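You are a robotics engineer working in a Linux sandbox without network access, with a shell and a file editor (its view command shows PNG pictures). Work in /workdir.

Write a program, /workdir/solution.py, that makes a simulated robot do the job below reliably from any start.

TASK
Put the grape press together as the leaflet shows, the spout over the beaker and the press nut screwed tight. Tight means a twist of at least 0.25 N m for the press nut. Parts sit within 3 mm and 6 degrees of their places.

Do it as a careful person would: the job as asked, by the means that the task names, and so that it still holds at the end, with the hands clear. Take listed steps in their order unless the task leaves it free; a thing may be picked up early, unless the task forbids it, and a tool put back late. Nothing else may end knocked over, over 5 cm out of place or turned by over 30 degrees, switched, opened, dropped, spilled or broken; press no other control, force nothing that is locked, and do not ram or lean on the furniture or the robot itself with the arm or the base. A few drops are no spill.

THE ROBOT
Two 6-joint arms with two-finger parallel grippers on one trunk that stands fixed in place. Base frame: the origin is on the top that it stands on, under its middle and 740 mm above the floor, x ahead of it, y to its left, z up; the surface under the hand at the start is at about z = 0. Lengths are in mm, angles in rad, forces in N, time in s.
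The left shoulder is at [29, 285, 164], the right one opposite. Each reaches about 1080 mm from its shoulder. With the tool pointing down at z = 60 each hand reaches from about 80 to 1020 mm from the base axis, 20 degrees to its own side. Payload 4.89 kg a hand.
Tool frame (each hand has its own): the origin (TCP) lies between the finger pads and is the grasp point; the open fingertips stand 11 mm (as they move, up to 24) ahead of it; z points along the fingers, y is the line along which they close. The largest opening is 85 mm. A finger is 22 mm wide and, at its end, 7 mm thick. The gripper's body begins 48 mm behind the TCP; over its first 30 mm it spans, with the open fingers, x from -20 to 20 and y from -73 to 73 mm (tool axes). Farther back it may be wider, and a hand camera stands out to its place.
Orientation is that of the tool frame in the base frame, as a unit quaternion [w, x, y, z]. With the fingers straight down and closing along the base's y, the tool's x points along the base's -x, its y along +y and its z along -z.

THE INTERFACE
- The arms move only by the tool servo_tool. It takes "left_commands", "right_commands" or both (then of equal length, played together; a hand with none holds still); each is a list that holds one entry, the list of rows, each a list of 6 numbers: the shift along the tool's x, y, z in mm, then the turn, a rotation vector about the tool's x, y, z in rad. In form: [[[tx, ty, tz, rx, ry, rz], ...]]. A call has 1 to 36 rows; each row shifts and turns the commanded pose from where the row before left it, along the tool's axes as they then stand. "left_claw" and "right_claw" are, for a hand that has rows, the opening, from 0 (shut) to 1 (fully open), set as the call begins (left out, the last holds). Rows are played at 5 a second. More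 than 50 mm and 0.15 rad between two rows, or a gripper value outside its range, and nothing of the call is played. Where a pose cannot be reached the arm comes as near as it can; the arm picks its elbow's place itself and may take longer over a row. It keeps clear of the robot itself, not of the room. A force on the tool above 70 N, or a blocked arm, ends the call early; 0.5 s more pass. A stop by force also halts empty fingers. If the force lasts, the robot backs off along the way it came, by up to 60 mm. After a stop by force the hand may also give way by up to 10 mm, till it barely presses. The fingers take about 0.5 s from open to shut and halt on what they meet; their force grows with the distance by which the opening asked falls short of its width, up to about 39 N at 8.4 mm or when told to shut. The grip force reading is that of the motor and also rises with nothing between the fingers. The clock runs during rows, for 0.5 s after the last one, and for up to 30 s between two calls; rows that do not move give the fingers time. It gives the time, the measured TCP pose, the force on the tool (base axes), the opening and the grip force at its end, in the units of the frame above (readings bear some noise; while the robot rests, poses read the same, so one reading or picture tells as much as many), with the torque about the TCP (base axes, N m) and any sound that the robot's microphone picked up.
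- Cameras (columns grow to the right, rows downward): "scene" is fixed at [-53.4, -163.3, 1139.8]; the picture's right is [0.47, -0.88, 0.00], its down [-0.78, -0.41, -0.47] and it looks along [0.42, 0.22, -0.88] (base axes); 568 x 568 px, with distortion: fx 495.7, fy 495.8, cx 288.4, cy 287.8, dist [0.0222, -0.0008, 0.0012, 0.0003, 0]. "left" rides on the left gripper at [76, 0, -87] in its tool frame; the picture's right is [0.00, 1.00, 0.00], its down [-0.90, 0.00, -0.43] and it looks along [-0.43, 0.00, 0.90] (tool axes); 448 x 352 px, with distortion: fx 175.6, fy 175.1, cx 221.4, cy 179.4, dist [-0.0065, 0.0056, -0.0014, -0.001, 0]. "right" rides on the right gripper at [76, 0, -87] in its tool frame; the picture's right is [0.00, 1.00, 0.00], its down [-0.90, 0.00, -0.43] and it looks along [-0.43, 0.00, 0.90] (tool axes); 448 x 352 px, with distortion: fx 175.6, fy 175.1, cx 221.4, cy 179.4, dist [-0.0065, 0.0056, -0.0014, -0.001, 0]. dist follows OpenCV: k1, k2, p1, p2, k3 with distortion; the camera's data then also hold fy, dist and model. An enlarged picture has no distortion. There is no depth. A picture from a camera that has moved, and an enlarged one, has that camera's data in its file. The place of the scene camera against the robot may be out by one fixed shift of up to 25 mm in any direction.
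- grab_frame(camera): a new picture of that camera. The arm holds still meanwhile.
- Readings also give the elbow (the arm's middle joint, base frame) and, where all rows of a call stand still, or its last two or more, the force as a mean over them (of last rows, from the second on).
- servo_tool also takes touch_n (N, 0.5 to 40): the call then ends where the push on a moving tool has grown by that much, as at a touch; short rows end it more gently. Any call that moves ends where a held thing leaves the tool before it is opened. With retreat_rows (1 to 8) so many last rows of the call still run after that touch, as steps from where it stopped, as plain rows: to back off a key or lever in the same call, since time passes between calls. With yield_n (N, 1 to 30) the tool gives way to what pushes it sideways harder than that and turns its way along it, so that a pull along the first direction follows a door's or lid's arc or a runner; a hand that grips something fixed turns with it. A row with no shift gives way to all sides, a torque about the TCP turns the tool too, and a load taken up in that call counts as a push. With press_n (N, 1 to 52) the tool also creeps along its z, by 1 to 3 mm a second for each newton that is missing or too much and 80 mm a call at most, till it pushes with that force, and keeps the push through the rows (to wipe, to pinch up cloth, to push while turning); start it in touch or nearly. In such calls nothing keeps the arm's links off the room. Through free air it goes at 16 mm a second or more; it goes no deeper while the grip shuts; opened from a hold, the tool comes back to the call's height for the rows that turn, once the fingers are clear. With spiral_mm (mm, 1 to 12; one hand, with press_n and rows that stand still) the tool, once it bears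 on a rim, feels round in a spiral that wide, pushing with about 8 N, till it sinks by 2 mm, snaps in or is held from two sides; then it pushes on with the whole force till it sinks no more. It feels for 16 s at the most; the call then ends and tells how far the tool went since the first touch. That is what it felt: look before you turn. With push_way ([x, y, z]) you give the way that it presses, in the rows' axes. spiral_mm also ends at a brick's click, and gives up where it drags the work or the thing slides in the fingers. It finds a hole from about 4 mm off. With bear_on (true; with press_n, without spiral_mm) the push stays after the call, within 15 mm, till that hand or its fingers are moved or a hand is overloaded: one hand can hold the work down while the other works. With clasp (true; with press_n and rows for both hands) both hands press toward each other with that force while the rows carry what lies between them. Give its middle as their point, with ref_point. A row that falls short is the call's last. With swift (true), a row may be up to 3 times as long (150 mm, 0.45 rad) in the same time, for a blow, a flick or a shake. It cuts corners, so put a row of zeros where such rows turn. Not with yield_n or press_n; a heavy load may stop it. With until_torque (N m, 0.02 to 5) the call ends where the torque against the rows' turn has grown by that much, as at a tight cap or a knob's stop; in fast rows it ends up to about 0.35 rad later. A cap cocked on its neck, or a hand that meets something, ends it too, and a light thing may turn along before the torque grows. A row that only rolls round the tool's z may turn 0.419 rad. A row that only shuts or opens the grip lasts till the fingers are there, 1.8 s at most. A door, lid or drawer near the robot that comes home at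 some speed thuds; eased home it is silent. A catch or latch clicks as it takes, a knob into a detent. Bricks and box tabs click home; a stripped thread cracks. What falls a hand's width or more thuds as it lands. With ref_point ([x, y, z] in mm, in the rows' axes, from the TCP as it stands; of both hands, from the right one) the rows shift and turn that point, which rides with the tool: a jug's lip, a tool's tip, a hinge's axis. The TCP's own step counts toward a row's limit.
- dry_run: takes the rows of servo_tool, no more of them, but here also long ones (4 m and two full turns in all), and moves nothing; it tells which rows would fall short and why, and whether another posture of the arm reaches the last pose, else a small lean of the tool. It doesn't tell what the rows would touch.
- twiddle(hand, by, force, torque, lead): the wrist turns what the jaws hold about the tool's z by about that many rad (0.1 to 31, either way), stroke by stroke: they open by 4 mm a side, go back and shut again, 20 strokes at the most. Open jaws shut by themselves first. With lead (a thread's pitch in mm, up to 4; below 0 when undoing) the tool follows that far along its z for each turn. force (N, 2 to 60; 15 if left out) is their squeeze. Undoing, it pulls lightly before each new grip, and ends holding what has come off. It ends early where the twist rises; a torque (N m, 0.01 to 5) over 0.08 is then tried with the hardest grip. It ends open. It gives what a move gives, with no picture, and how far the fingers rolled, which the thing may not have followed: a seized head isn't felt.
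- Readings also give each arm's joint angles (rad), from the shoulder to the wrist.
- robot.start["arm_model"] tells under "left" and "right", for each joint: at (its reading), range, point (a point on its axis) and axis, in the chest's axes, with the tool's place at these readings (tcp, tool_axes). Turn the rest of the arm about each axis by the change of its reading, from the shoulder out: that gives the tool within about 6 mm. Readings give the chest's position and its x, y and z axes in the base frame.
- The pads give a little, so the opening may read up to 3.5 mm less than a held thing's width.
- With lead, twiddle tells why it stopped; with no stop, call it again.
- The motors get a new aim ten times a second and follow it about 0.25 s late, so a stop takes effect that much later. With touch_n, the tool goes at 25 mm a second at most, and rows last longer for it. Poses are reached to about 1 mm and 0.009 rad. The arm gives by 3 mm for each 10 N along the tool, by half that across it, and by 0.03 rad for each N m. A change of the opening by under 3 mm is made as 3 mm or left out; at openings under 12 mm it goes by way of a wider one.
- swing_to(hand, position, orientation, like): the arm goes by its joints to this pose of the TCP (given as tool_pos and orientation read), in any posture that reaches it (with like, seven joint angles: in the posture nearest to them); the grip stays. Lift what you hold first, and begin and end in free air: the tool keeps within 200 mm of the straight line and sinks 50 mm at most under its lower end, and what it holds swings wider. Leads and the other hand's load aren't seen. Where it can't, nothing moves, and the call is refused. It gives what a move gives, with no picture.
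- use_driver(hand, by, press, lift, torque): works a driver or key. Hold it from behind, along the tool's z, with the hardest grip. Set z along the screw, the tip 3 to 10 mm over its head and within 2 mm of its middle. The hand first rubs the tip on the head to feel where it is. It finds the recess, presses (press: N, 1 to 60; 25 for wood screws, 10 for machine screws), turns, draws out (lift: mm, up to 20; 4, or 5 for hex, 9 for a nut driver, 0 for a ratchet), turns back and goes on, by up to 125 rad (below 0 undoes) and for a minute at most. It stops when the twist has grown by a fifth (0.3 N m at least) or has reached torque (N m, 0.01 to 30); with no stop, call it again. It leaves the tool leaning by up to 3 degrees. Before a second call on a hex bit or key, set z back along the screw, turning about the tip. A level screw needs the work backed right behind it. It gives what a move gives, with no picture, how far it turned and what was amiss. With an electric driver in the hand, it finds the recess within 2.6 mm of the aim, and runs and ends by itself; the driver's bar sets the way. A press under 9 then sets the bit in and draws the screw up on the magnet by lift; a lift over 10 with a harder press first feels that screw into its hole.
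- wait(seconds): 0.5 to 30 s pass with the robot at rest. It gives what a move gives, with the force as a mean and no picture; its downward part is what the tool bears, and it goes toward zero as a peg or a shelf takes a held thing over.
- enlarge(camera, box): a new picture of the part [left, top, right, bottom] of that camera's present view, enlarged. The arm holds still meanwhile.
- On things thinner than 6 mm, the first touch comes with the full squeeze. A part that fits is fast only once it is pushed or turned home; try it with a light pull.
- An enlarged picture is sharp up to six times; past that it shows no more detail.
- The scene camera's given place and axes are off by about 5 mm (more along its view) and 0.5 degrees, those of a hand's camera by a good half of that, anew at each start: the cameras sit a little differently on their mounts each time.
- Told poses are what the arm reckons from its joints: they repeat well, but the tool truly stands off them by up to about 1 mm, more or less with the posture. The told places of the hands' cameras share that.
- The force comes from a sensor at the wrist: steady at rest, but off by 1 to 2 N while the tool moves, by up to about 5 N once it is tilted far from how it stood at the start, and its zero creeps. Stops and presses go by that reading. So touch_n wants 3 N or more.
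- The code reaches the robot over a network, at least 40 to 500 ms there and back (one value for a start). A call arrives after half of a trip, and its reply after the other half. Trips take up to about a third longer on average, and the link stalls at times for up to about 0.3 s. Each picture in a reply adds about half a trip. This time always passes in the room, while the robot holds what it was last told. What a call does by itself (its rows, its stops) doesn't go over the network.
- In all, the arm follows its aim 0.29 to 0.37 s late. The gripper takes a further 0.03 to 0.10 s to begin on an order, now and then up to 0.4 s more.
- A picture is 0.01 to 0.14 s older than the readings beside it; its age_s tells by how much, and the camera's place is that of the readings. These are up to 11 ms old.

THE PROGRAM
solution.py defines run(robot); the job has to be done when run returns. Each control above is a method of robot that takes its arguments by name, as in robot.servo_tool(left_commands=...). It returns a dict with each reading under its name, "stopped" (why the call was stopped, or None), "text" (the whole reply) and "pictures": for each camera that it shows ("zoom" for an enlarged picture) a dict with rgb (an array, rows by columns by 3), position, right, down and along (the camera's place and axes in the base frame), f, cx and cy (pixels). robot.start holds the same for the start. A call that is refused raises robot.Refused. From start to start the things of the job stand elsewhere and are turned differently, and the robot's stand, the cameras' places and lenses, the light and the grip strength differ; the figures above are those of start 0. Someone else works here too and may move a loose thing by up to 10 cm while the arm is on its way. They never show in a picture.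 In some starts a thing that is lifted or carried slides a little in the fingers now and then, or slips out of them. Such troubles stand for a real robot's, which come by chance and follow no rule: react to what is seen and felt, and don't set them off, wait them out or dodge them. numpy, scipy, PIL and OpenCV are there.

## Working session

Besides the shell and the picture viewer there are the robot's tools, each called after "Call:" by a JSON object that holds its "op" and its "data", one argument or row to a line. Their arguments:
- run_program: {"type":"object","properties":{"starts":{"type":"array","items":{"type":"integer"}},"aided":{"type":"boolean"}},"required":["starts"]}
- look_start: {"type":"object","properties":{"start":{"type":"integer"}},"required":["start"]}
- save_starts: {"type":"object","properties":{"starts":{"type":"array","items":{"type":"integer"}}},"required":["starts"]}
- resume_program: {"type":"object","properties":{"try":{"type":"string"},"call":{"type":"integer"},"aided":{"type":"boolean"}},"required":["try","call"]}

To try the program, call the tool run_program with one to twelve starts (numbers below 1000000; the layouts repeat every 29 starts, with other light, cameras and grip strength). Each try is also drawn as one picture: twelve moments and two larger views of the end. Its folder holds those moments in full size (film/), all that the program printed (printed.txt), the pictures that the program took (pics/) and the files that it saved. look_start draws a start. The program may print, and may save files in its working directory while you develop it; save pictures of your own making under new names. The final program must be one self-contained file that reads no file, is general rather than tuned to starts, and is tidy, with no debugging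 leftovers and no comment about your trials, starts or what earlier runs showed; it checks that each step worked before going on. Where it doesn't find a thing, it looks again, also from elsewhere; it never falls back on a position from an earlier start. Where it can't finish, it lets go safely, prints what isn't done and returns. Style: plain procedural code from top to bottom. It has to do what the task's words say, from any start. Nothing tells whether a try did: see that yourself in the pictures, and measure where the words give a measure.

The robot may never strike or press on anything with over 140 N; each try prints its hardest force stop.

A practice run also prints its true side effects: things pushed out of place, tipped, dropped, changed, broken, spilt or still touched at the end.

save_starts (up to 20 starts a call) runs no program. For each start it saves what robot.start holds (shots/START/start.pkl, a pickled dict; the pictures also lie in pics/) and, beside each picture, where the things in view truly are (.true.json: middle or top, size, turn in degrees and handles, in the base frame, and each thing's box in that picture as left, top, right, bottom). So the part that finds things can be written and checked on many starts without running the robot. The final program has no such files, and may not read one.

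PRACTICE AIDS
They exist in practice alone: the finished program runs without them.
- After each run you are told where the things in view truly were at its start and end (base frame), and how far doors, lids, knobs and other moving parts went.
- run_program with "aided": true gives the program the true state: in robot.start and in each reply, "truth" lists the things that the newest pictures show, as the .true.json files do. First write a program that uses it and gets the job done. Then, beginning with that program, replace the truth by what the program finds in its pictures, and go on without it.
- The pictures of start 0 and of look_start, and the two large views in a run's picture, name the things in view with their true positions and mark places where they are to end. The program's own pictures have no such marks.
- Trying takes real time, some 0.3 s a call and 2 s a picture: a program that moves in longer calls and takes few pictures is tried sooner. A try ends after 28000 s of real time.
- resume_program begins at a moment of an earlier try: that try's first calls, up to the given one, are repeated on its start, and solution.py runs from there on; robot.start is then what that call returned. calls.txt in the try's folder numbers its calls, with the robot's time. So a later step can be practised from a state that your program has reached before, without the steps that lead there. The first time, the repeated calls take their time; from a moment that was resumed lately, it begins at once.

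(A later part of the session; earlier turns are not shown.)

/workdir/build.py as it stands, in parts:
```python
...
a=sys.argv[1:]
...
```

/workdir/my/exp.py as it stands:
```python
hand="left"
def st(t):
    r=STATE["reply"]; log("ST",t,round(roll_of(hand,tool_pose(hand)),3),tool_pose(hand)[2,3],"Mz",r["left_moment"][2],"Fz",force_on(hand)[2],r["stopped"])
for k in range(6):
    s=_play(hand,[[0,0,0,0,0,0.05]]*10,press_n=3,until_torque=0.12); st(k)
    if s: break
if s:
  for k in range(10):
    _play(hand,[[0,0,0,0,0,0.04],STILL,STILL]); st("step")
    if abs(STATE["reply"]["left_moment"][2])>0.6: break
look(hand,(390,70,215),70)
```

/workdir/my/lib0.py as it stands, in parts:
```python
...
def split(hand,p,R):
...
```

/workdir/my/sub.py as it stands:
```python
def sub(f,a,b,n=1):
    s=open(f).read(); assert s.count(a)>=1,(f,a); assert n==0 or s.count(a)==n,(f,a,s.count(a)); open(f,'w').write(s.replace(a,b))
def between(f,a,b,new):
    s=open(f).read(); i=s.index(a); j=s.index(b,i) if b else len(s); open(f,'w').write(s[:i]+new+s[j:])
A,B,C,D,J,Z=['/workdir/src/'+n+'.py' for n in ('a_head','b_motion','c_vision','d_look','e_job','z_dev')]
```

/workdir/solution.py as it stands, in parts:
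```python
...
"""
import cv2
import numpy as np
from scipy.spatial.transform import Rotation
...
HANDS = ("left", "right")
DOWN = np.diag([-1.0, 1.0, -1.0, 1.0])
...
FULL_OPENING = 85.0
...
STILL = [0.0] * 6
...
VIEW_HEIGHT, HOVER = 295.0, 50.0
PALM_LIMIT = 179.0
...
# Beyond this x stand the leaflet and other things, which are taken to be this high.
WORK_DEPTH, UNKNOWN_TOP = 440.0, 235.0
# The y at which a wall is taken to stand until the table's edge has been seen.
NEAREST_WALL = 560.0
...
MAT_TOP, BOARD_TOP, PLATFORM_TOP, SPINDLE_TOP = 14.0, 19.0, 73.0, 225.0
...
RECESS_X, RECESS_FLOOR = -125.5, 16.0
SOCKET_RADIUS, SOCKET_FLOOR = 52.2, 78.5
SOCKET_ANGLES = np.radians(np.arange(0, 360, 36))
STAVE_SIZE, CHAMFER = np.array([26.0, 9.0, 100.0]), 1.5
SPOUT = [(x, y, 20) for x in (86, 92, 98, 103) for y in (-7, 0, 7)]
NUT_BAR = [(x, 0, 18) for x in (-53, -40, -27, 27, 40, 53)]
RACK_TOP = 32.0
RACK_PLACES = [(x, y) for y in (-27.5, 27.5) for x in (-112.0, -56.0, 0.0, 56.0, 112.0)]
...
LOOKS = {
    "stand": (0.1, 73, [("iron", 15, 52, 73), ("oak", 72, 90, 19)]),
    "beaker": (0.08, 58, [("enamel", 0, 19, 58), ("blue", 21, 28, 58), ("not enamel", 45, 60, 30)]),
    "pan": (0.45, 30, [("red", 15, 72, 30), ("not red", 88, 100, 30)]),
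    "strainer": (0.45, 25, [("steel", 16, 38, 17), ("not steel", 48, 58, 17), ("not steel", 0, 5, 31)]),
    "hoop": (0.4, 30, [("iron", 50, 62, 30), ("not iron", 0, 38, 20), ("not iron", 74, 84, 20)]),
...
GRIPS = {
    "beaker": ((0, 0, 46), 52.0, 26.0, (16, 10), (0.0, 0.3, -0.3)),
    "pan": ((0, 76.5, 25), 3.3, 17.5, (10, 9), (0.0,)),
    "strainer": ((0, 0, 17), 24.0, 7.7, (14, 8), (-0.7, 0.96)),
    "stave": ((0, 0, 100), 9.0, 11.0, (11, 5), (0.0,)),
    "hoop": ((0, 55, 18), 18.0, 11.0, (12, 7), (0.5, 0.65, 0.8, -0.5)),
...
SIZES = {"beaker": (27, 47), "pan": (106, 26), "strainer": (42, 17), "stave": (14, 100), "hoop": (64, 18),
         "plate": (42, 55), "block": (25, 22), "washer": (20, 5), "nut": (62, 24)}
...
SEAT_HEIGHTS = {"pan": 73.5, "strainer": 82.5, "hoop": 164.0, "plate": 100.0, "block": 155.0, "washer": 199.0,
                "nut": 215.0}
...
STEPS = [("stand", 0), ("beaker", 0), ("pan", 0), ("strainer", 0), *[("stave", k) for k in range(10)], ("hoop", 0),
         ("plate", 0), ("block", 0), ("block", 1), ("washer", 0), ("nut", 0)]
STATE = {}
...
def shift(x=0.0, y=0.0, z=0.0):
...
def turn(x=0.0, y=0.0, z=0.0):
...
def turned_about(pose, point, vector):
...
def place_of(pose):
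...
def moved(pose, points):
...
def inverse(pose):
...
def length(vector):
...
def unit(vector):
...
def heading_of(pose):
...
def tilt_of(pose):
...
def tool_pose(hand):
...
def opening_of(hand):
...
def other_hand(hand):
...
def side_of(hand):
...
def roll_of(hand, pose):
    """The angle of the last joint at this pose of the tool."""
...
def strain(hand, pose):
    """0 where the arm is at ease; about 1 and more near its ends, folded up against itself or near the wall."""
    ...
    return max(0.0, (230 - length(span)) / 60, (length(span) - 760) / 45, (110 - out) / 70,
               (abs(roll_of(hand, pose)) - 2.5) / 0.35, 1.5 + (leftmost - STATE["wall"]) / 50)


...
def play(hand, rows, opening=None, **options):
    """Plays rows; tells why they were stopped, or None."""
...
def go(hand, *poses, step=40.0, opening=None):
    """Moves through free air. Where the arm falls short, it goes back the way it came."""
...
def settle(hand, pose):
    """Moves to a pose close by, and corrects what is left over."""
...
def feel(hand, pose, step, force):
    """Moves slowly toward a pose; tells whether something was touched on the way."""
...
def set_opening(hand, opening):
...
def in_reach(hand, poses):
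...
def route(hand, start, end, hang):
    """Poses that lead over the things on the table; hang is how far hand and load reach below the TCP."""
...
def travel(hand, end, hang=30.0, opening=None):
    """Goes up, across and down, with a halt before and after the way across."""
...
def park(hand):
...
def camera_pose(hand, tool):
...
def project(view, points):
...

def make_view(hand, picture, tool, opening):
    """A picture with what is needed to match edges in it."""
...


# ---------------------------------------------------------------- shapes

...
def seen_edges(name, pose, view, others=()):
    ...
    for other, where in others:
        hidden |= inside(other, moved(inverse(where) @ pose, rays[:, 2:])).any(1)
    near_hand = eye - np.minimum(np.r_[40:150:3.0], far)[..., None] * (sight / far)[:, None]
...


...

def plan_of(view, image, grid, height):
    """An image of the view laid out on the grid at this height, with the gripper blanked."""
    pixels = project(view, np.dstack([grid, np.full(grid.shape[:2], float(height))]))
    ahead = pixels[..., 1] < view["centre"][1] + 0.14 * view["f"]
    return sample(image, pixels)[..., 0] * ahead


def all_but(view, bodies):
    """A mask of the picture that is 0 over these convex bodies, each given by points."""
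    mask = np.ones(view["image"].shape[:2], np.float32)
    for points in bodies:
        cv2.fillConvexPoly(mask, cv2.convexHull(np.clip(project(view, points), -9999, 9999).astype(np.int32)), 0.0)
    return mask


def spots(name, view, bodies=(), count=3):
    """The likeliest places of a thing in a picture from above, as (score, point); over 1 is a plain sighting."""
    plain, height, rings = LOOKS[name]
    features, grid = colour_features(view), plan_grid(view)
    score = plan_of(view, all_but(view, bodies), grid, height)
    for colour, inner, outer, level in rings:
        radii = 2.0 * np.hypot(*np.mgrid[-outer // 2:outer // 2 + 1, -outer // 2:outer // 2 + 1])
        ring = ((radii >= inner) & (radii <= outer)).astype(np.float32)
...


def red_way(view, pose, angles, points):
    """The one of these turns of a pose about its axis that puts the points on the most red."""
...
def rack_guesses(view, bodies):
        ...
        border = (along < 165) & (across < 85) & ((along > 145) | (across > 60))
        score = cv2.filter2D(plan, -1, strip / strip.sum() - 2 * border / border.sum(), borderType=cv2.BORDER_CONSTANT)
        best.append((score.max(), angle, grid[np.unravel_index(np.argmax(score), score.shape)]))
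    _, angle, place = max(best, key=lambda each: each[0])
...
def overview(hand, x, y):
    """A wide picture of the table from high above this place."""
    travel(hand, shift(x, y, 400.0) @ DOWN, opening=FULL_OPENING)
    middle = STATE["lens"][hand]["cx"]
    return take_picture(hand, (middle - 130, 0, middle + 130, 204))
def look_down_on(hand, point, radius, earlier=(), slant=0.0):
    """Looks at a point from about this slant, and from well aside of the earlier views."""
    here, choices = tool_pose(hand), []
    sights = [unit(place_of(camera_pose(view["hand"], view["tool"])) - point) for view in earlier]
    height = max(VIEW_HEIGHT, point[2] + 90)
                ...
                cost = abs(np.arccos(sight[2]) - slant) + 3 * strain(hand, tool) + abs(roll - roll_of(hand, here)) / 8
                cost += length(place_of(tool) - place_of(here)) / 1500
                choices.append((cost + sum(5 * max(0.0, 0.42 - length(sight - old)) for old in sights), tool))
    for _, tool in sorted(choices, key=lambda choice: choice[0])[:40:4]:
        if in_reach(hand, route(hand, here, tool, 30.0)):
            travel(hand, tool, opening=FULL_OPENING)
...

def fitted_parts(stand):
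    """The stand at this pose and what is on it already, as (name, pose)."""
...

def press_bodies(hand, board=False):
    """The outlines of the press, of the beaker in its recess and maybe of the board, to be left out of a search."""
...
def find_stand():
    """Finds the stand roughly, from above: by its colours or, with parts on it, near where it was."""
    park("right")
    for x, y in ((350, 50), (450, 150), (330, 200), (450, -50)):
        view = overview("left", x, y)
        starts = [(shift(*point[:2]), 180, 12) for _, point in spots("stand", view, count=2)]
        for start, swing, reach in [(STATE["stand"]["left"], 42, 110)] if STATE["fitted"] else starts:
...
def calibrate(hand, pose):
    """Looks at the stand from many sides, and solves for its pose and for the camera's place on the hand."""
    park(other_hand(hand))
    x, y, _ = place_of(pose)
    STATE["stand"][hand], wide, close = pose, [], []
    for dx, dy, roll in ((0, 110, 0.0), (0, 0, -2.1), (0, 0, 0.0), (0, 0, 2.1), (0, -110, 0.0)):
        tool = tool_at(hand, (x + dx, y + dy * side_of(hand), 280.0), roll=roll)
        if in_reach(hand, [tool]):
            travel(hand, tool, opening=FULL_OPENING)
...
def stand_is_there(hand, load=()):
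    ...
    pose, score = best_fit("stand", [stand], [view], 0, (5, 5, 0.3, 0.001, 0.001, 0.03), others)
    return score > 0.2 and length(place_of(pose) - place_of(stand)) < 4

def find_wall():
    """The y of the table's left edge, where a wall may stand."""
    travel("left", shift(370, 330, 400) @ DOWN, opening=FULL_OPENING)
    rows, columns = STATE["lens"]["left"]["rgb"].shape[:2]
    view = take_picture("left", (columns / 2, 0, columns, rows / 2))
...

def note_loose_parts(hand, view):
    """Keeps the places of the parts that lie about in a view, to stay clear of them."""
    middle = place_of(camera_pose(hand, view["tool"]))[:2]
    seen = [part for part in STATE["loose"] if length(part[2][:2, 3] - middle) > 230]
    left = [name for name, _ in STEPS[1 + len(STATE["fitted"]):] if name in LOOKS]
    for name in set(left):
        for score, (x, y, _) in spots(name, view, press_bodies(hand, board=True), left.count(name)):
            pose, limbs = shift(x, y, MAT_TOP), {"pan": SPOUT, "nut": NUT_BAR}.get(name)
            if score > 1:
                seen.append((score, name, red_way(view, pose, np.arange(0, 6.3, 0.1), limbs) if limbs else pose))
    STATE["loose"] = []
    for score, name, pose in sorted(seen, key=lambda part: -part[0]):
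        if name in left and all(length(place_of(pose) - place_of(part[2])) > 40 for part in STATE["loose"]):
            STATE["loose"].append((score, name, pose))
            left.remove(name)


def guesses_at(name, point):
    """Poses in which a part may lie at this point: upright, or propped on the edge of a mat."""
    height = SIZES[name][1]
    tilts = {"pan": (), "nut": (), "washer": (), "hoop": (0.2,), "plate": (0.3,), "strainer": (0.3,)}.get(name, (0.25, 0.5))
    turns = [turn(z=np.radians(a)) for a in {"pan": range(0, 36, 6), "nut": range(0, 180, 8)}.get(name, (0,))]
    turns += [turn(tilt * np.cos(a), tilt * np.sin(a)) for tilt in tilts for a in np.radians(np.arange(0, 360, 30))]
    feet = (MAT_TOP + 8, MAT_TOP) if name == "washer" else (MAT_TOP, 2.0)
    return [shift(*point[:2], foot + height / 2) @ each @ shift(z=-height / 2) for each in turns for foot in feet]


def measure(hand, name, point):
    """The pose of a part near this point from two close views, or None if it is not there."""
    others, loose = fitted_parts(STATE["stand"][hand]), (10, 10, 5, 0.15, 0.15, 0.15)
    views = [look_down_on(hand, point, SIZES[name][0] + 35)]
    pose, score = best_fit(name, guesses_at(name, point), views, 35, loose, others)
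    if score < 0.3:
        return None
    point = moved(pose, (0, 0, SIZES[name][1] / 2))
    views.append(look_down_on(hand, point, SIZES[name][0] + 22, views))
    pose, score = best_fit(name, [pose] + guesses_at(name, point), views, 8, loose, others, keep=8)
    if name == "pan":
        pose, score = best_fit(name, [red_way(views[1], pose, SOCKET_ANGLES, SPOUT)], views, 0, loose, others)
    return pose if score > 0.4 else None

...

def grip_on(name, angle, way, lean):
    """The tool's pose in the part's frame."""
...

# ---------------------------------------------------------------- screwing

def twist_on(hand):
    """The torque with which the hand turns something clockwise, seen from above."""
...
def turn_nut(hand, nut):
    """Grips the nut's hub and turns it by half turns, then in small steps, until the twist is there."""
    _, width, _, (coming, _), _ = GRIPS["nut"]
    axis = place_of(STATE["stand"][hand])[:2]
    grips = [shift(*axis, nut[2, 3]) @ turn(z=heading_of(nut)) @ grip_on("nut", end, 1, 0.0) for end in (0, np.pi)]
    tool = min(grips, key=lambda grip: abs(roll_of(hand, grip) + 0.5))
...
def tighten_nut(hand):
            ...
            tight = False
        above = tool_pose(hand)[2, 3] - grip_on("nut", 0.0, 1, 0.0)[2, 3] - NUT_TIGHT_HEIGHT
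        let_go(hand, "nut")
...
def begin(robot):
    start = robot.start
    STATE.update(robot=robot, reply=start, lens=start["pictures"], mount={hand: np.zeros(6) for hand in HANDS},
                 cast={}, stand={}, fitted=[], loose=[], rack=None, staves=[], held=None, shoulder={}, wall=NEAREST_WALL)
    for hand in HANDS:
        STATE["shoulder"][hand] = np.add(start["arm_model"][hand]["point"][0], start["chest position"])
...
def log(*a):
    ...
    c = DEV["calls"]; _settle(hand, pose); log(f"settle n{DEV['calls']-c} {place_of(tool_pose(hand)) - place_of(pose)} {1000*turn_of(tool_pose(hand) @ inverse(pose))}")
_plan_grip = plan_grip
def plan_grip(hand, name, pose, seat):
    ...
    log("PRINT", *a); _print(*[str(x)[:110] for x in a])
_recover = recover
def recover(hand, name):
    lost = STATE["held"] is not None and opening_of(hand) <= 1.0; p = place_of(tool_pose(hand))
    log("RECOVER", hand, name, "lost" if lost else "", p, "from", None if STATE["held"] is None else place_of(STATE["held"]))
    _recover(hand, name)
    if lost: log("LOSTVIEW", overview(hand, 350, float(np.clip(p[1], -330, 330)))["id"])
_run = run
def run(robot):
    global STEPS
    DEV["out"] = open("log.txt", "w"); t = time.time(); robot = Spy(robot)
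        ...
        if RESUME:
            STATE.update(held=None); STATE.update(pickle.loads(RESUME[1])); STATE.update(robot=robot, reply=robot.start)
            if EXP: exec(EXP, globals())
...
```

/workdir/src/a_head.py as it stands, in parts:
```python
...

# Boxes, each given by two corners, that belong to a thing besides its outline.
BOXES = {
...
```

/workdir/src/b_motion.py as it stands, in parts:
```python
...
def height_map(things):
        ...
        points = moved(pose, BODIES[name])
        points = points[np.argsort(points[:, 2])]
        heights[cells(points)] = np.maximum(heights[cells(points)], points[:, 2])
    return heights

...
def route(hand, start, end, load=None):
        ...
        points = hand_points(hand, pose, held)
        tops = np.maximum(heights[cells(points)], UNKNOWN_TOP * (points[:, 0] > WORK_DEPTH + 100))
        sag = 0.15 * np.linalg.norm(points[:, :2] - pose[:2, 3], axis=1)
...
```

```bash
cd /workdir && python3 -c "import numpy; print(numpy.__version__)"; grep -h "op0.0\|op1[0-9].0 " runs/031_start72/log.txt | sed 's/.* w/w/' | tr '\n' ' ' | cut -c1-1200; echo; grep -B12 "no viewpoint" runs/031_start69/log.txt | cut -c1-170 | tail -8; cat > my/edit.py <<'E'
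exec(open('/workdir/my/sub.py').read())
sub(B,'''        points = points[np.argsort(points[:, 2])]
        heights[cells(points)] = np.maximum(heights[cells(points)], points[:, 2])
''','''        np.maximum.at(heights, cells(points), points[:, 2].astype(np.float32))
''')
sub(B,"(points[:, 0] > WORK_DEPTH + 100)","(points[:, 0] > WORK_DEPTH)")
sub(A,"WORK_DEPTH, UNKNOWN_TOP = 440.0, 235.0","WORK_DEPTH, UNKNOWN_TOP = 490.0, 235.0")
between(C,"def make_view(","# ---------------------------------------------------------------- shapes",'''def edge_ways(image):
    """The normal of the edge at each pixel, as a vector at twice its angle, and the grain of the image."""
    across = cv2.Sobel(image, cv2.CV_32F, 1, 0) / 8
    down = cv2.Sobel(image, cv2.CV_32F, 0, 1) / 8
    xx, yy, xy = (across * across).sum(2), (down * down).sum(2), (across * down).sum(2)
    grain = max(0.5, float(np.sqrt(np.percentile(xx + yy, 35))))
    floor = (1.5 * grain + 0.012 * image.mean(2)) ** 2 * 2
    return np.dstack([xx - yy, 2 * xy]) / (xx + yy + floor)[..., None], grain


def make_view(hand, picture, tool, opening):
    """A picture with what is needed to match edges in it."""
    image = cv2.GaussianBlur(picture["rgb"].astype(np.float32), (0, 0), 1.0)
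    ways, grain = edge_ways(image)
    return {"hand": hand, "tool": tool, "opening": opening, "image": image, "ways": ways, "grain": grain,
            "f": picture["f"], "centre": np.array([picture["cx"], picture["cy"]])}


''')
sub(C,'''        hidden |= inside(other, moved(inverse(where) @ pose, rays[:, 2:])).any(1)''','''        if apart(where, pose) < 330:
            hidden |= inside(other, moved(inverse(where) @ pose, rays[:, 2:])).any(1)''')
between(C,"def plan_of(","def all_but(",'''def plan_of(view, image, grid, height):
    """An image of the view laid out on the grid at this height, with the gripper blanked."""
    pixels = project(view, np.dstack([grid, np.full(grid.shape[:2], float(height))]))
    ahead = pixels[..., 1:] < view["centre"][1] + 0.14 * view["f"]
    return np.squeeze(sample(image, pixels) * ahead)


def mean_over(plan, mask):
    """At each cell of a plan, the mean of the plan under a mask that is centred there."""
    return cv2.filter2D(plan.astype(np.float32), -1, mask / mask.sum(), borderType=cv2.BORDER_CONSTANT)


def peaks_of(score, grid, count):
    """The indices of the best cells that lie well apart."""
    score, peaks = score.copy(), []
    for _ in range(count):
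        peaks.append(np.unravel_index(np.argmax(score), score.shape))
        score[np.linalg.norm(grid - grid[peaks[-1]], axis=2) < 40] = 0
    return peaks


''')
between(C,"def spots(","def red_way(",'''def spots(name, view, bodies, count):
    """The likeliest places of a thing in a picture from above, as (score, pose); over 1 is a plain sighting."""
    plain, height, rings = LOOKS[name]
    features, grid = colour_features(view), plan_grid(view)
    score = plan_of(view, all_but(view, bodies), grid, height) / plain
    for colour, inner, outer, level in rings:
        radii = 2.0 * np.hypot(*np.mgrid[-outer // 2:outer // 2 + 1, -outer // 2:outer // 2 + 1])
        plan = plan_of(view, likeness(features, colour.split()[-1]), grid, level)
        share = np.clip(mean_over(plan, (radii >= inner) & (radii <= outer)), 0, 1)
        score *= (1 - share) ** 2 if colour.startswith("not") else share
    return [(float(score[peak]), shift(*grid[peak], height)) for peak in peaks_of(score, grid, count)]


def lying_staves(view, bodies, count):
    """The likeliest places of staves that lie flat, as (score, pose); a pose's x runs along the stave."""
    grid, angles = plan_grid(view), np.radians(np.arange(0, 180, 4))
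    ways = edge_ways(plan_of(view, view["image"], grid, 30.0))[0]
    oak = plan_of(view, likeness(colour_features(view), "oak") * all_but(view, bodies), grid, 30.0)
    x, y = 2.0 * np.mgrid[-28:29, -28:29]
    scores = []
    for angle in angles:
        along, across = x * np.cos(angle) + y * np.sin(angle), y * np.cos(angle) - x * np.sin(angle)
        parallel = ways[..., 0] * np.cos(2 * angle) - ways[..., 1] * np.sin(2 * angle)
        shares = [mean_over(oak, (np.abs(along) < 47) & (np.abs(across) < 11))]
        for side in (-1, 1):
            shares += [mean_over(parallel, (np.abs(along) < 45) & (np.abs(across - 13 * side) < 2)),
                       mean_over(-parallel, (np.abs(across) < 11) & (np.abs(along - 50 * side) < 3))]
        scores.append(np.prod(np.clip(shares, 0.02, 1), 0) / PLAIN_STAVE)
    score, best = np.max(scores, 0), np.argmax(scores, 0)
    return [(float(score[peak]), shift(*grid[peak], 30) @ turn(z=angles[best[peak]])) for peak in peaks_of(score, grid, count)]


''')
sub(C,'''        score = cv2.filter2D(plan, -1, strip / strip.sum() - 2 * border / border.sum(), borderType=cv2.BORDER_CONSTANT)
''','''        score = mean_over(plan, strip) - 2 * mean_over(plan, border)
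''')
sub(A,'''# Boxes, each given''','''PLAIN_STAVE = 0.02

# Boxes, each given''')

# ---- looking
sub(D,'''    travel(hand, shift(x, y, 400.0) @ DOWN, opening=FULL_OPENING)
    middle''','''    park(other_hand(hand))
    travel(hand, shift(x, y, 400.0) @ DOWN, opening=FULL_OPENING)
    middle''')
sub(D,'''    here, choices = tool_pose(hand), []
''','''    park(other_hand(hand))
    here, choices = tool_pose(hand), []
''')
sub(D,"cost += length(place_of(tool) - place_of(here)) / 1500","cost += apart(tool, here) / 1500")
sub(D,"[:40:4]:\n        if in_reach(hand, route(hand, here, tool, 30.0)):","[:120:4]:\n        if in_reach(hand, route(hand, here, tool)):")
between(D,"def fitted_parts(","def press_bodies","")
sub(D,'''    park("right")
    for x, y in ((350, 50)''','''    for x, y in ((350, 50)''')
sub(D,'''[(shift(*point[:2]), 180, 12) for _, point in spots("stand", view, count=2)]''','''[(shift(*pose[:2, 3]), 180, 12) for _, pose in spots("stand", view, [], 2)]''')
sub(D,'''    STATE["stand"][hand], wide, close = pose, [], []
''','''    STATE["stand"][hand], wide, close = pose, [], []
    if not STATE["fitted"]:
        STATE["mount"][hand] = np.zeros(6)
''')
sub(D,"length(place_of(pose) - place_of(stand)) < 4","apart(pose, stand) < 4")
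sub(D,'''    travel("left", shift(370, 330, 400) @ DOWN, opening=FULL_OPENING)
''','''    park("right")
    travel("left", shift(370, 330, 400) @ DOWN, opening=FULL_OPENING)
''')
between(D,"def note_loose_parts(",None,'''def note_loose_parts(hand, view):
    """Keeps the places of the parts that lie about in a view, to stay clear of them."""
    middle = place_of(camera_pose(hand, view["tool"]))[:2]
    seen = [part for part in STATE["loose"] if length(part[2][:2, 3] - middle) > 230]
    left = [name for name, _ in STEPS[1 + len(STATE["fitted"]):] if name in LOOKS]
    for name in set(left):
        for score, pose in spots(name, view, press_bodies(hand, board=True), left.count(name)):
            pose, limbs = shift(*pose[:2, 3], MAT_TOP), {"pan": SPOUT, "nut": NUT_BAR}.get(name)
            if score > 1:
                seen.append((score, name, red_way(view, pose, np.arange(0, 6.3, 0.1), limbs) if limbs else pose))
    STATE["loose"] = []
    for score, name, pose in sorted(seen, key=lambda part: -part[0]):
        if name in left and all(apart(pose, part[2]) > 40 for part in STATE["loose"]):
            STATE["loose"].append((score, name, pose))
            left.remove(name)


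def guesses_at(name, rough):
    """Poses in which a part may lie about a rough pose: flat, or propped on the edge of something."""
    x, y, half = *rough[:2, 3], SIZES[name][1] / 2
    if name == "stave":
        return [shift(x, y, foot + 5 + half * abs(np.sin(pitch))) @ turn(z=heading_of(rough) + twist)
                @ turn(y=np.pi / 2 + pitch) @ turn(z=roll) @ shift(z=-half)
                for foot, pitch in [(RACK_TOP, 0.0)] + [(MAT_TOP, pitch) for pitch in (0, 0.2, -0.2, 0.4, -0.4, 0.7, -0.7)]
                for twist in (0.0, 0.1, -0.1) for roll in (1.57, 1.2, 1.94, 0.0)]
    tilts = {"pan": (), "nut": (), "washer": (0.25,), "hoop": (0.2,), "plate": (0.3,), "strainer": (0.3,),
             "block": (0.25, 0.5), "beaker": (0.25, 0.5, 1.57)}[name]
    turns = [turn(z=np.radians(a)) for a in {"pan": range(0, 36, 6), "nut": range(0, 180, 8)}.get(name, (0,))]
    turns += [turn(tilt * np.cos(a), tilt * np.sin(a)) for tilt in tilts for a in np.radians(np.arange(0, 360, 30))]
    return [shift(x, y, foot + half) @ each @ shift(z=-half) for each in turns for foot in (MAT_TOP, 2.0, MAT_TOP + 11)]


def measure(hand, name, rough):
    """The pose of a part near a rough pose from two close views, or None if it is not there."""
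    if rough[1, 3] * side_of(hand) < -100:
        hand = other_hand(hand)
    others, loose = [*fitted_parts(STATE["stand"][hand]), ("bars", STATE["rack"])], (10, 10, 5, 0.15, 0.15, 0.15)
    radius, half = SIZES[name][0], SIZES[name][1] / 2
    views = [look_down_on(hand, place_of(rough), max(radius, half) + 35)]
    pose, score = best_fit(name, guesses_at(name, rough), views, 35, loose, others)
    if score < 0.3:
        return None
    rough = shift(*moved(pose, (0, 0, half))) @ turn(z=heading_of(rough))
    views.append(look_down_on(hand, place_of(rough), max(radius, half) + 22, views))
    pose, score = best_fit(name, [pose] + guesses_at(name, rough), views, 8, loose, others, keep=8)
    if name == "pan":
        pose, score = best_fit(name, [red_way(views[1], pose, SOCKET_ANGLES, SPOUT)], views, 0, loose, others)
    return pose if score > 0.4 else None


def sightings(name, hand):
    """Yields (hand, rough pose) for where a part may lie: on this hand's side of the table first, doubtful ones last."""
    doubtful = []
    for hand in (hand, other_hand(hand)):
        for x, y in ((370, 330), (520, 260), (370, 60), (400, 420)):
            view = overview(hand, x, side_of(hand) * y)
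            note_loose_parts(hand, view)
            bodies = press_bodies(hand)
            if name == "stave":
                found = lying_staves(view, bodies + [moved(stave, BODIES[name]) for stave in STATE["staves"]], 2)
            else:
                found = spots(name, view, bodies, 2)
            for score, rough in found:
                score *= 1.0 if rough[0, 3] < WORK_DEPTH + 70 else 0.5
                if score > 0.6:
                    yield hand, rough
                else:
                    doubtful.append((score, hand, rough))
    for _, hand, rough in sorted(doubtful, key=lambda sighting: -sighting[0])[:8]:
        yield hand, rough


def find_part(name, hand):
    """The pose of a part that lies about."""
    for hand, rough in sightings(name, hand):
        try:
            pose = measure(hand, name, rough)
        except RuntimeError as trouble:
            print(f"{name}: {trouble}")
        else:
            if pose is not None:
                return pose
    raise RuntimeError(f"the {name} was not found")


def find_rack(hand):
    """Finds the rack, and the staves that stand in it."""
    loose = (15, 15, 0.5, 0.002, 0.002, 0.1)
    for x, y in ((470, 230), (560, 330), (400, 130)):
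        view = overview(hand, x, side_of(hand) * y)
        guesses = rack_guesses(view, press_bodies(hand, board=True)) + ([] if STATE["rack"] is None else [STATE["rack"]])
        fits = [best_fit(name, guesses, [view], 35, loose, keep=3) for name in ("rack", "bars")]
        rack, score = max(fits, key=lambda fit: fit[1])
        if score > 0.45:
            break
    else:
        raise RuntimeError("the rack of staves was not found")
    STATE["rack"], STATE["staves"] = rack, [rack @ shift(x, y) for x, y in RACK_PLACES]


def count_staves(hand):
    """Looks anew which of the rack's slots hold a stave."""
    find_rack(hand)
    middle, slots = moved(STATE["rack"], (0, 0, 70)), STATE["staves"]
    views = [look_down_on(hand, middle, 150)]
    views.append(look_down_on(hand, middle, 150, views))
    STATE["staves"] = []
    for slot in slots:
        others = [("bars", STATE["rack"])] + [("stave", other) for other in slots if other is not slot]
        pose, score = best_fit("stave", [slot], views, 3, (0.9, 0.9, 0.3, 0.02, 0.02, 0.01), others)
        if score > 0.4:
            STATE["staves"].append(pose)


def find_stave(hand, troubles):
    """The pose of the next stave. One that has got out of the rack is taken last, unless it seems to be in the way."""
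    if troubles or not STATE["staves"]:
        count_staves(hand)
    fitted = [name for name, _ in STATE["fitted"]].count("stave")
    if not STATE["staves"] or (troubles % 4 == 3 and len(STATE["staves"]) + fitted < len(RACK_PLACES)):
        return find_part("stave", hand)
    return STATE["staves"][troubles // 2 % len(STATE["staves"])]
''')

between(J,"def grip_on(","# ---------------------------------------------------------------- screwing",'''def grip_on(point, width, reach, lean):
    """The tool's pose in a part's frame."""
    return shift(*point) @ turn(y=lean) @ DOWN @ shift(z=reach - fingertip(width))


def way_up(tool):
    """The way that leads up between the pads."""
    return unit([0, 0, 1] - tool[2, 1] * tool[:3, 1])


def alike(pose, others):
    return any(apart(pose, other) < 25 and angle_between(pose, other) < 0.33 for other in others)


def cost_of(hand, tool, fingers, maps):
    """How awkward a pose of the tool is: 0 with plenty of room, 20 and more where it would hit something."""
    if tool[2, 2] > -0.3 or strain(hand, tool) > 1.3:
        return 20.0
    points = hand_points(hand, tool, fingers)
    where = cells(points)
    beyond = points[points[:, 2] < UNKNOWN_TOP, 0].max(initial=0.0) - max(tool[0, 3] + 25, WORK_DEPTH)
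    return (sum(cost for heights, cost in maps if (points[:, 2] < heights[where]).any())
            + 3 * strain(hand, tool) + max(0.0, beyond) / 40 + abs(roll_of(hand, tool)) / 10)


def spare_seats(name):
    """Places to set a part aside: for a stave the rack's empty slots, else where other parts have lain."""
    if name == "stave":
        slots = [STATE["rack"] @ shift(x, y) for x, y in RACK_PLACES]
        return [slot for slot in slots if all(apart(slot, stave) > 15 for stave in STATE["staves"])]
    return [spot for spot in STATE["vacated"] if min(strain(hand, shift(z=30) @ spot @ DOWN) for hand in HANDS) < 0.1
            and all(apart(spot, pose) > SIZES[name][0] + SIZES[other][0] for _, other, pose in STATE["loose"])]


def moves_for(hand, name, pose, seat):
    """The ways for a hand to take a part, each with its cost and with the seats that suit it best.

    They lead to the part's seat on the stand or, if seat is None, to a spare one.
    """
    press, things = fitted_parts(STATE["stand"][hand]), loose_things(pose)
    taking = margin_maps(press + things, min(MAT_TOP, moved(pose, BODIES[name])[:, 2].min()))
    putting = margin_maps(press + things if seat is None or name == "beaker" else things, MAT_TOP)
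    seats = spare_seats(name) if seat is None else [STATE["stand"][hand] @ seat]
    poses = [pose, pose @ shift(z=STAVE_SIZE[2]) @ turn(x=np.pi)] if name == "stave" else [pose]
    moves = []
    for point, width, reach, turns, leans in STOPGAPS.get(name, []) if seat is None else GRIPS[name]:
        fingers = finger_points(width + LEEWAY[name][0])
        puts = {"stave": turns, "pan": turns, "hoop": range(18, 360, 36)}.get(name, AROUND)
        for lean in leans:
            grip = grip_on(point, width, reach, lean)
            ends = [(put, each @ turn(z=np.radians(put))) for each in seats for put in puts]
            ends = sorted([(cost_of(hand, end @ grip, fingers, putting), put, end) for put, end in ends], key=lambda e: e[0])
            for lying, take in itertools.product(poses, turns):
                spin = turn(z=np.radians(take))
                # The pan has only one way round, and is not gripped near its spout.
                suit = [e for e in ends if e[0] < 20 and (name != "pan" or (e[1] == take and (spin @ grip)[0, 3] < 60))]
                if suit:
                    tool = lying @ spin @ grip
                    cost = cost_of(hand, tool, fingers, taking) + suit[0][0] + 2 * abs(lean) + 5 * (seat is None)
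                    cost += 2 * alike(tool, STATE["tried"]) + length(place_of(tool) - STATE["shoulder"][hand]) / 300
                    moves.append({"cost": cost, "hand": hand, "name": name, "pose": lying, "grip": spin @ grip,
                                  "width": width, "reach": reach, "direct": seat is not None,
                                  "seats": [end @ inverse(spin) for _, _, end in suit[:7:3]]})
    return moves


def plan_move(name, pose, seat):
    """The best of all ways to take a part that a dry run finds in reach, with the seat that it leads to."""
    moves = [move for hand in HANDS for goal in (seat, None) for move in moves_for(hand, name, pose, goal)]
    refused = {hand: [] for hand in HANDS}
    for move in sorted(moves, key=lambda each: each["cost"]):
        hand, grip, tool = move["hand"], move["grip"], move["pose"] @ move["grip"]
        if move["cost"] < 20 and len(refused[hand]) < 40 and not alike(tool, refused[hand]):
            park(other_hand(hand))
            way = route(hand, tool_pose(hand), shift(*HOVER * way_up(tool)) @ tool)
            way += [shift(-5, y, -3) @ tool for y in (-5, 5)]
            for end in move["seats"] if in_reach(hand, way) else []:
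                if in_reach(hand, way + route(hand, tool, end @ grip, (name, inverse(grip)))):
                    STATE["tried"].append(tool)
                    return {**move, "seat": end}
            refused[hand].append(tool)
    raise RuntimeError("neither hand can take it")


def draw_from_collar(hand, name, pose):
    """Draws a held part out from under the collar at an arm's foot; gives its new pose."""
    for shoulder in STATE["shoulder"].values():
        out, up = (place_of(pose) - shoulder) * [1, 1, 0], pose[:3, 2]
        under = COLLAR_RADIUS + 6 + SIZES[name][0] - length(out)
        if under > 0:
            raised, drawn = shift(*2 * up), shift(*under * unit(out - (out @ up) * up))
            go(hand, raised @ tool_pose(hand), drawn @ raised @ tool_pose(hand), step=3.0)
            return drawn @ pose
    return pose


def pick_up(move):
    """Takes a part and lifts it clear."""
    hand, name, pose, grip, width, reach = (move[key] for key in ("hand", "name", "pose", "grip", "width", "reach"))
    opening, up = width + LEEWAY[name][0], way_up(pose @ grip)
    travel(hand, shift(*HOVER * up) @ pose @ grip, opening=opening)
    standing = name == "stave" and tilt_of(pose) < 0.2
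    radius, half = SIZES[name][0], SIZES[name][1] / 2
    view = look(hand, moved(pose, (0, 0, 80 if standing else half)), min(radius if standing else max(radius, half), 85) + 20)
    loose = (3, 3, 0.3, 0.01, 0.01, 0.01) if name == "stave" else (3, 3, 0.7, 0.01, 0.01, 0.02)
    pose, score = best_fit(name, [pose], [view], 4, loose, [("bars", STATE["rack"])])
    if score < 0.3:
        raise RuntimeError(f"the {name} is no longer where it was")
    settle(hand, shift(*(max(reach, 6) + 10) * up) @ pose @ grip)
    if feel(hand, pose @ grip, 4.0, 5.0):
        if apart(tool_pose(hand), pose @ grip) > max(4, reach / 2):
            raise RuntimeError(f"the fingers met something beside the {name}")
        # The fingertips come forward as they shut.
        go(hand, shift(*(fingertip(width) - fingertip(opening) + 0.5) * up) @ tool_pose(hand))
        grip = inverse(pose) @ tool_pose(hand)
    set_opening(hand, 0.0)
    if not max(width - 5, 1.5) < opening_of(hand) < width + 3:
        raise RuntimeError(f"the fingers missed the {name}")
    STATE["loose"] = [part for part in STATE["loose"] if apart(part[2], pose) > 35]
    STATE["staves"] = [stave for stave in STATE["staves"] if apart(stave, pose) > 15]
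    STATE["load"], STATE["taken"] = (name, inverse(grip)), draw_from_collar(hand, name, pose)
    go(hand, shift(*25 * up) @ tool_pose(hand), step=8.0)
    if name not in ("stave", "hoop") and tilt_of(pose) < 0.06 and abs(pose[2, 3] - MAT_TOP) < 3:
        STATE["vacated"].append(shift(*pose[:2, 3], MAT_TOP))


def in_hand(hand):
    """Measures the part between the fingers, where it may have slid. Gives its pose in the tool frame, and the view."""
    (name, held), tool = STATE["load"], tool_pose(hand)
    radius, half = SIZES[name][0], SIZES[name][1] / 2
    view = look(hand, moved(tool @ held, (0, 0, half)), min(np.hypot(radius, half), 85) + 12)
    down, by_rim = -tool[2, :3], name in ("pan", "hoop")
    sags = [angle * unit(np.cross(place_of(held), down)) for angle in np.arange(0, 0.21, 0.05)] if by_rim else [np.zeros(3)]
    loose = (2, 0.3, 2, 0.004, 0.1, 0.002) if name == "stave" else (2, 1, 2, 0.03, 0.1, 0.03)

    def fit(slides, asides, swings):
        guesses = [turned_about(shift(*(slide * down + [aside, 0, 0])) @ held, (0, 0, 18), sag + [0, swing, 0])
                   for slide, aside, swing, sag in itertools.product(slides, asides, swings, sags)]
        return best_fit(name, guesses, [{**view, "tool": np.eye(4)}], 0, (2, 2, 4, 0.1, 0.1, 0.03) if by_rim else loose)

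    pose, score = fit((0, 3, 6), (0, -2, 2), (0,))
    if score < 0.7:
        wide_pose, wide_score = fit((0, 4, 8), (0, -4, 4), np.arange(-0.5, 0.51, 0.1))
        if wide_score > max(score + 0.08, 0.55):
            pose, score = wide_pose, wide_score
    if score < 0.42:
        raise RuntimeError(f"the {name} is not seen in the fingers")
    if name != "stave" and (length(pose[:3, 2] - held[:3, 2]) > 0.25 or (not by_rim and apart(pose, held) > 10)):
        raise RuntimeError(f"the {name} has turned or slid in the fingers")
    return pose, view


# ---------------------------------------------------------------- putting in place

def socket_seat(hand, seat, view, stave, on_press):
    """A stave's seat corrected by a new sight of the pan, which has some play on the stand, or of the rack."""
    others = fitted_parts(STATE["stand"][hand])
    if on_press:
        name, known = others.pop([name for name, _ in others].index("pan"))
        guesses, loose = [known @ turn(z=angle) for angle in (0, -0.02, 0.02)], (0.5, 0.5, 0.2, 0.001, 0.001, 0.02)
    else:
        name, known, others = "bars", STATE["rack"], [("stave", pose) for pose in STATE["staves"]]
        guesses, loose = [known], (2, 2, 0.2, 0.001, 0.001, 0.01)
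    pose, score = best_fit(name, guesses, [view], 0, loose, others + [("stave", stave)])
    return pose @ inverse(known) @ seat if score > 0.4 else seat


def lower(hand, seat, entry, on_press=True):
    """Brings the held part down to its seat; entry is the height above that at which it meets its guide."""
    def height():
        return tool_pose(hand)[2, 3] - seated[2, 3]

    name, held = STATE["load"]
    hover = shift(z=entry + 12 + (25 if name in ("pan", "hoop") else 0))
    if name == "stave" and on_press:
        # Outside of the ring, the stave's foot is not hidden by its neighbours.
        hover = shift(*15 * unit((seat - STATE["stand"][hand])[:2, 3])) @ hover
    for _ in range(3):
        travel(hand, hover @ seat @ inverse(held))
        pose, view = in_hand(hand)
        if on_press and view["tool"][2, 2] < -0.95 and not stand_is_there(hand, [(name, view["tool"] @ pose)]):
            raise RuntimeError("the stand has moved")
        seated = (socket_seat(hand, seat, view, view["tool"] @ pose, on_press) if name == "stave" else seat) @ inverse(pose)
        # The plate drops its last bit, as the palm would meet the spindle, and so may the washer, which is thin.
        lowest = {"plate": max(0.0, PALM_LIMIT - seated[2, 3]), "washer": 4.0 * (seated[2, 2] > -0.98)}.get(name, 0.0)
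        settle(hand, shift(z=entry + 4) @ seated)
        goal = entry - 12 if entry > 20 else 0.0
        feel(hand, shift(z=goal - 3) @ seated, 2.0, 5.0)
        if height() > goal + 2.5:
            play(hand, [STILL], press_n=8, spiral_mm=4, push_way=[float(way) for way in -tool_pose(hand)[2, :3]])
            seated = shift(z=-height()) @ tool_pose(hand)
        if goal + 2.5 > height() > lowest + 6:
            feel(hand, shift(z=lowest or 5) @ seated, 10.0, 10.0)
        if goal and not lowest and height() < 8:
            feel(hand, shift(z=-4) @ seated, 1.5, 4.0)
        if height() < lowest + 2.5:
            return
        if feel(hand, shift(z=entry + 12 - height()) @ tool_pose(hand), 5.0, 10.0):
            STATE["load"] = None
            break
    raise RuntimeError(f"the {name} would not go on")


def set_down(hand, pose):
    """Sets the held part down on the table or, if it is an upright stave, in the rack."""
    name, held = STATE["load"]
    if name == "stave" and tilt_of(pose) < 0.2:
        lower(hand, pose, RACK_TOP - MAT_TOP, on_press=False)
    else:
        travel(hand, shift(z=40) @ pose @ inverse(held))
        feel(hand, shift(z=-6) @ pose @ inverse(held), 3.0, 5.0)


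def let_go(hand, name):
    STATE["load"] = None
    if STATE["reply"][hand + "_gripper_force"] > 5:
        set_opening(hand, opening_of(hand) + LEEWAY[name][1])
    tool = tool_pose(hand)
    go(hand, shift(z=30) @ tool, step=8.0)
    if tool[2, 3] < VIEW_HEIGHT:
        go(hand, shift(z=max(VIEW_HEIGHT - tool[2, 3], 40)) @ tool)


def recover(hand, name):
    """After a trouble: puts a part that is still held back where it was taken, and raises the hand."""
    try:
        if STATE["load"]:
            set_opening(hand, 0.0)
            if opening_of(hand) > 1.5:
                set_down(hand, STATE["taken"])
    except RuntimeError as trouble:
        print(f"{name}: {trouble}")
    try:
        let_go(hand, name)
    except RuntimeError as trouble:
        print(f"{name}: {trouble}")


def look_at_seat(hand, name, seat, slant=0.3):
    """Measures from two sides what is on a part's seat. Gives the pose that fits best, and its support.

    Both poses are in the stand's frame.
    """
    middle, radius = moved(seat, (0, 0, SIZES[name][1] * 0.7)), min(SIZES[name][0], 95) + 15
    views = [look_down_on(hand, moved(STATE["stand"][hand], middle), radius, slant=slant)]
    if not stand_is_there(hand):
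        measure_stand()
        views = [look_down_on(hand, moved(STATE["stand"][hand], middle), radius, slant=slant)]
    stand = STATE["stand"][hand]
    views.append(look_down_on(hand, moved(stand, middle), radius, views, slant=slant))
    others = fitted_parts(stand)
    if name == "stave":
        guesses = [stand @ seat @ turn(x, y) for x in (0, 0.025, -0.025, 0.05, -0.05) for y in (0, 0.02, -0.02)]
        pose, score = best_fit(name, guesses, views, 0, (0.9, 0.9, 2, 0.003, 0.003, 0.02), others, keep=4)
    else:
        turns = {"nut": range(0, 180, 6), "pan": range(-18, 18, 3)}.get(name, [0])
        guesses, loose = [stand @ seat @ turn(z=np.radians(angle)) for angle in turns], (2, 2, 3, 0.03, 0.03, 0.05)
        pose, score = best_fit(name, guesses, views, 3, loose, others)
        if name == "pan":
            pose, score = best_fit(name, [red_way(views[0], pose, SOCKET_ANGLES, SPOUT)], views, 0, loose, others)
    return inverse(stand) @ pose, score


def sits(name, pose, seat):
    """Whether a part is on its seat. A stave is judged by its foot, as it has some play until the hoop is on."""
    if name == "stave":
        return apart(pose, seat) < 4 and angle_between(pose, seat) < np.radians(7)
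    middle = shift(z=SIZES[name][1] / 2)
    angle = angle_between(pose, seat) if name == "pan" else tilt_of(inverse(seat) @ pose)
    return apart(pose @ middle, seat @ middle) < 2.8 and angle < np.radians(5)


def seat_of(name, number):
    """A part's seat in the stand's frame, and the height above it at which the part meets its guide."""
    if name == "beaker":
        return shift(RECESS_X, 0, RECESS_FLOOR), 5.0
    if name == "stave":
        pan = dict(STATE["fitted"])["pan"]
        socket = turn(z=heading_of(pan) + SOCKET_ANGLES[number]) @ shift(SOCKET_RADIUS, 0, SOCKET_FLOOR)
        return shift(*pan[:2, 3]) @ socket @ turn(z=np.pi / 2), 16.0
    height = SEAT_HEIGHTS[name] + number * SIZES[name][1]
    return shift(z=height) @ turn(z=np.pi), 15.0 if name == "hoop" else SPINDLE_TOP - height


def part_on_seat(hand, name, seat, felt):
    """The pose in the stand's frame of a part that is on or near its seat, or None. In doubt, it looks twice."""
    for slant in (0.3, 0.5):
        pose, score = look_at_seat(hand, name, seat, slant)
        there = score > (0.4 if felt or name == "stave" else 0.62)
        if (there and sits(name, pose, seat)) or (not felt and score < 0.3):
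            break
    return pose if there else None


def fit_part(name, number):
    """Finds a part, takes it, puts it on its seat and checks it there; tries anew if it is not there."""
    hand = "left" if name in ("beaker", "pan", "hoop", "washer", "nut") else "right"
    (seat, entry), felt, STATE["tried"] = seat_of(name, number), False, []
    for troubles in range(9):
        try:
            found = part_on_seat(hand, name, seat, felt) if troubles else None
            if found is not None and sits(name, found, seat):
                STATE["fitted"].append((name, found))
                return hand
            if found is not None:
                pose = STATE["stand"][hand] @ found
            else:
                pose = find_stave(hand, troubles) if name == "stave" else find_part(name, hand)
            move = plan_move(name, pose, seat)
            hand, felt = move["hand"], False
            pick_up(move)
            if move["direct"]:
                lower(hand, move["seat"], entry)
            else:
                set_down(hand, move["seat"])
            felt = move["direct"]
            let_go(hand, name)
        except RuntimeError as trouble:
            print(f"{name}: {trouble}")
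            recover(hand, name)
    raise RuntimeError(f"the {name} could not be put in its place")


''')
sub(A,"import cv2\n","import itertools\n\nimport cv2\n")
sub(J,'''    _, width, _, (coming, _), _ = GRIPS["nut"]
''','''    width, coming = GRIPS["nut"][0][1], LEEWAY["nut"][0]
''')
sub(J,'''turn(z=heading_of(nut)) @ grip_on("nut", end, 1, 0.0) for end in (0, np.pi)]''','''turn(z=heading_of(nut) + end) @ NUT_GRIP for end in (0, np.pi)]''')
sub(J,'''grip_on("nut", 0.0, 1, 0.0)[2, 3]''','''NUT_GRIP[2, 3]''')
sub(J,'''def twist_on(hand):''','''NUT_GRIP = grip_on(*GRIPS["nut"][0][:3], 0.0)


def twist_on(hand):''')
sub(J,'''    park("right")
    STATE["wall"]''','''    STATE["wall"]''')
sub(J,'''    STATE.update(robot=robot, reply=start, lens=start["pictures"], mount={hand: np.zeros(6) for hand in HANDS},
                 cast={}, stand={}, fitted=[], loose=[], rack=None, staves=[], held=None, shoulder={}, wall=NEAREST_WALL)''','''    STATE.update(robot=robot, reply=start, lens=start["pictures"], mount={hand: np.zeros(6) for hand in HANDS},
                 cast={}, shoulder={}, wall=NEAREST_WALL, stand={}, fitted=[], loose=[], rack=None, staves=[],
                 vacated=[], tried=[], load=None, taken=None)''')

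between(Z,"_plan_grip = plan_grip","_note = ",'''_plan_move = plan_move
def plan_move(name, pose, seat):
    c = DEV["calls"]; t = time.process_time(); m = _plan_move(name, pose, seat); hand = m["hand"]; a = m["pose"] @ m["grip"]; b = m["seat"] @ m["grip"]
    log(f"plan {hand} {name} {'' if m['direct'] else 'STOPGAP '}c{m['cost']:.1f} dry{DEV['calls']-c} cpu{time.process_time()-t:.1f} at{place_of(a)} z{a[:3,2]} roll{roll_of(hand, a):.1f} strain{strain(hand, a):.1f} put{place_of(b)} z{b[:3,2]} roll{roll_of(hand, b):.1f}")
    return m
''')
between(Z,"_recover = recover","_run = run",'''_recover = recover
def recover(hand, name):
    log("RECOVER", hand, name, "load" if STATE["load"] else "", opening_of(hand), place_of(tool_pose(hand)), "from", place_of(STATE["taken"]) if STATE["load"] else None)
    _recover(hand, name)
_sightings = sightings
def sightings(name, hand):
    for hand, rough in _sightings(name, hand):
        log("sight", name, hand, place_of(rough)); yield hand, rough
''')
sub(Z,"STATE.update(held=None); ","STATE.update(load=None, taken=None, vacated=[], tried=[]); ")
E
python3 my/edit.py && python3 build.py dev && python3 -c "
import time; t=time.time(); exec(open('solution.py').read()); _print(time.time()-t, {k:len(v) for k,v in BODIES.items()}, len(GRIPPER_BODY), len(WRIST_BALL), len(finger_points(50)))"
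```

```text
2.3.5
w52.0 g25.5   w3.2 g22.5   w24.8 g25.7   w8.8 g25.7   w14.0 g0.1   w9.2 g25.4   w14.0 g0.1   w8.8 g26.0   w14.0 g0.1   w9.2 g25.7   w14.0 g0.0   w9.2 g25.5   w14.0 g0.1   w8.8 g26.0   w14.0 g0.1   w9.2 g25.6   w14.0 g0.1   w9.2 g25.9   w14.0 g0.0   w8.8 g25.7   w14.0 g0.0   w9.2 g25.6   w14.0 g0.0   w18.8 g25.8   w33.2 g25.5   w50.8 g25.0   w49.6 g25.5   w39.2 g25.5   w31.6 g26.1   w31.2 g25.7   w31.2 g25.4   w31.2 g25.7   w31.2 g25.6   w31.2 g25.8   w30.8 g26.0   w30.8 g25.8   w30.8 g25.8   w30.8 g25.8   w30.4 g26.0   w30.4 g25.7   w30.8 g25.5   w30.4 g26.1   

[569 t793] play left n1 op56.0 {} -> [599.1 339.3 440.7] F[-0.7 -0.1 -0.8] M[0.03, -0.09, 0.01] w56.4 g0.0  
[575 t799] fit#102 stand v[136] s0.84 [233.5 149.3  -0.2] tilt0.1 d[-0.3  0.2 -0.3] rv[0.  0.1 0.1]
[578 t802] fit#103 block v[135, 137] s0.20 [235.6 149.8 150.4] tilt0.7 d[-1.7 -0.7 -4.6] rv[-0.6  0.1  0. ]
[580 t806] loose v138 nut3.4(311,302) blo2.3(130,-297) was1.6(191,376)
[582 t809] loose v139 nut3.4(311,302) blo2.3(130,-297) was1.6(191,376)
[584 t812] loose v140 nut3.7(312,302) blo2.3(130,-297) blo2.1(148,-182) was1.6(191,376)
[588 t816] fit#104 block v[141] s0.93 [ 144.1 -201.5   13.8] tilt34.8 d[ -3.5 -19.7  -0.2] rv[  1.1 -34.8  -3.1]
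[598 t816] PRINT block: no viewpoint is in reach
0.36537647247314453 {'beaker': 4642, 'pan': 16961, 'strainer': 3772, 'hoop': 5979, 'plate': 5371, 'block': 2130, 'washer': 865, 'nut': 6300, 'stand': 21773, 'stave': 4284, 'bars': 3536, 'collar': 8848} 772 193 762
```

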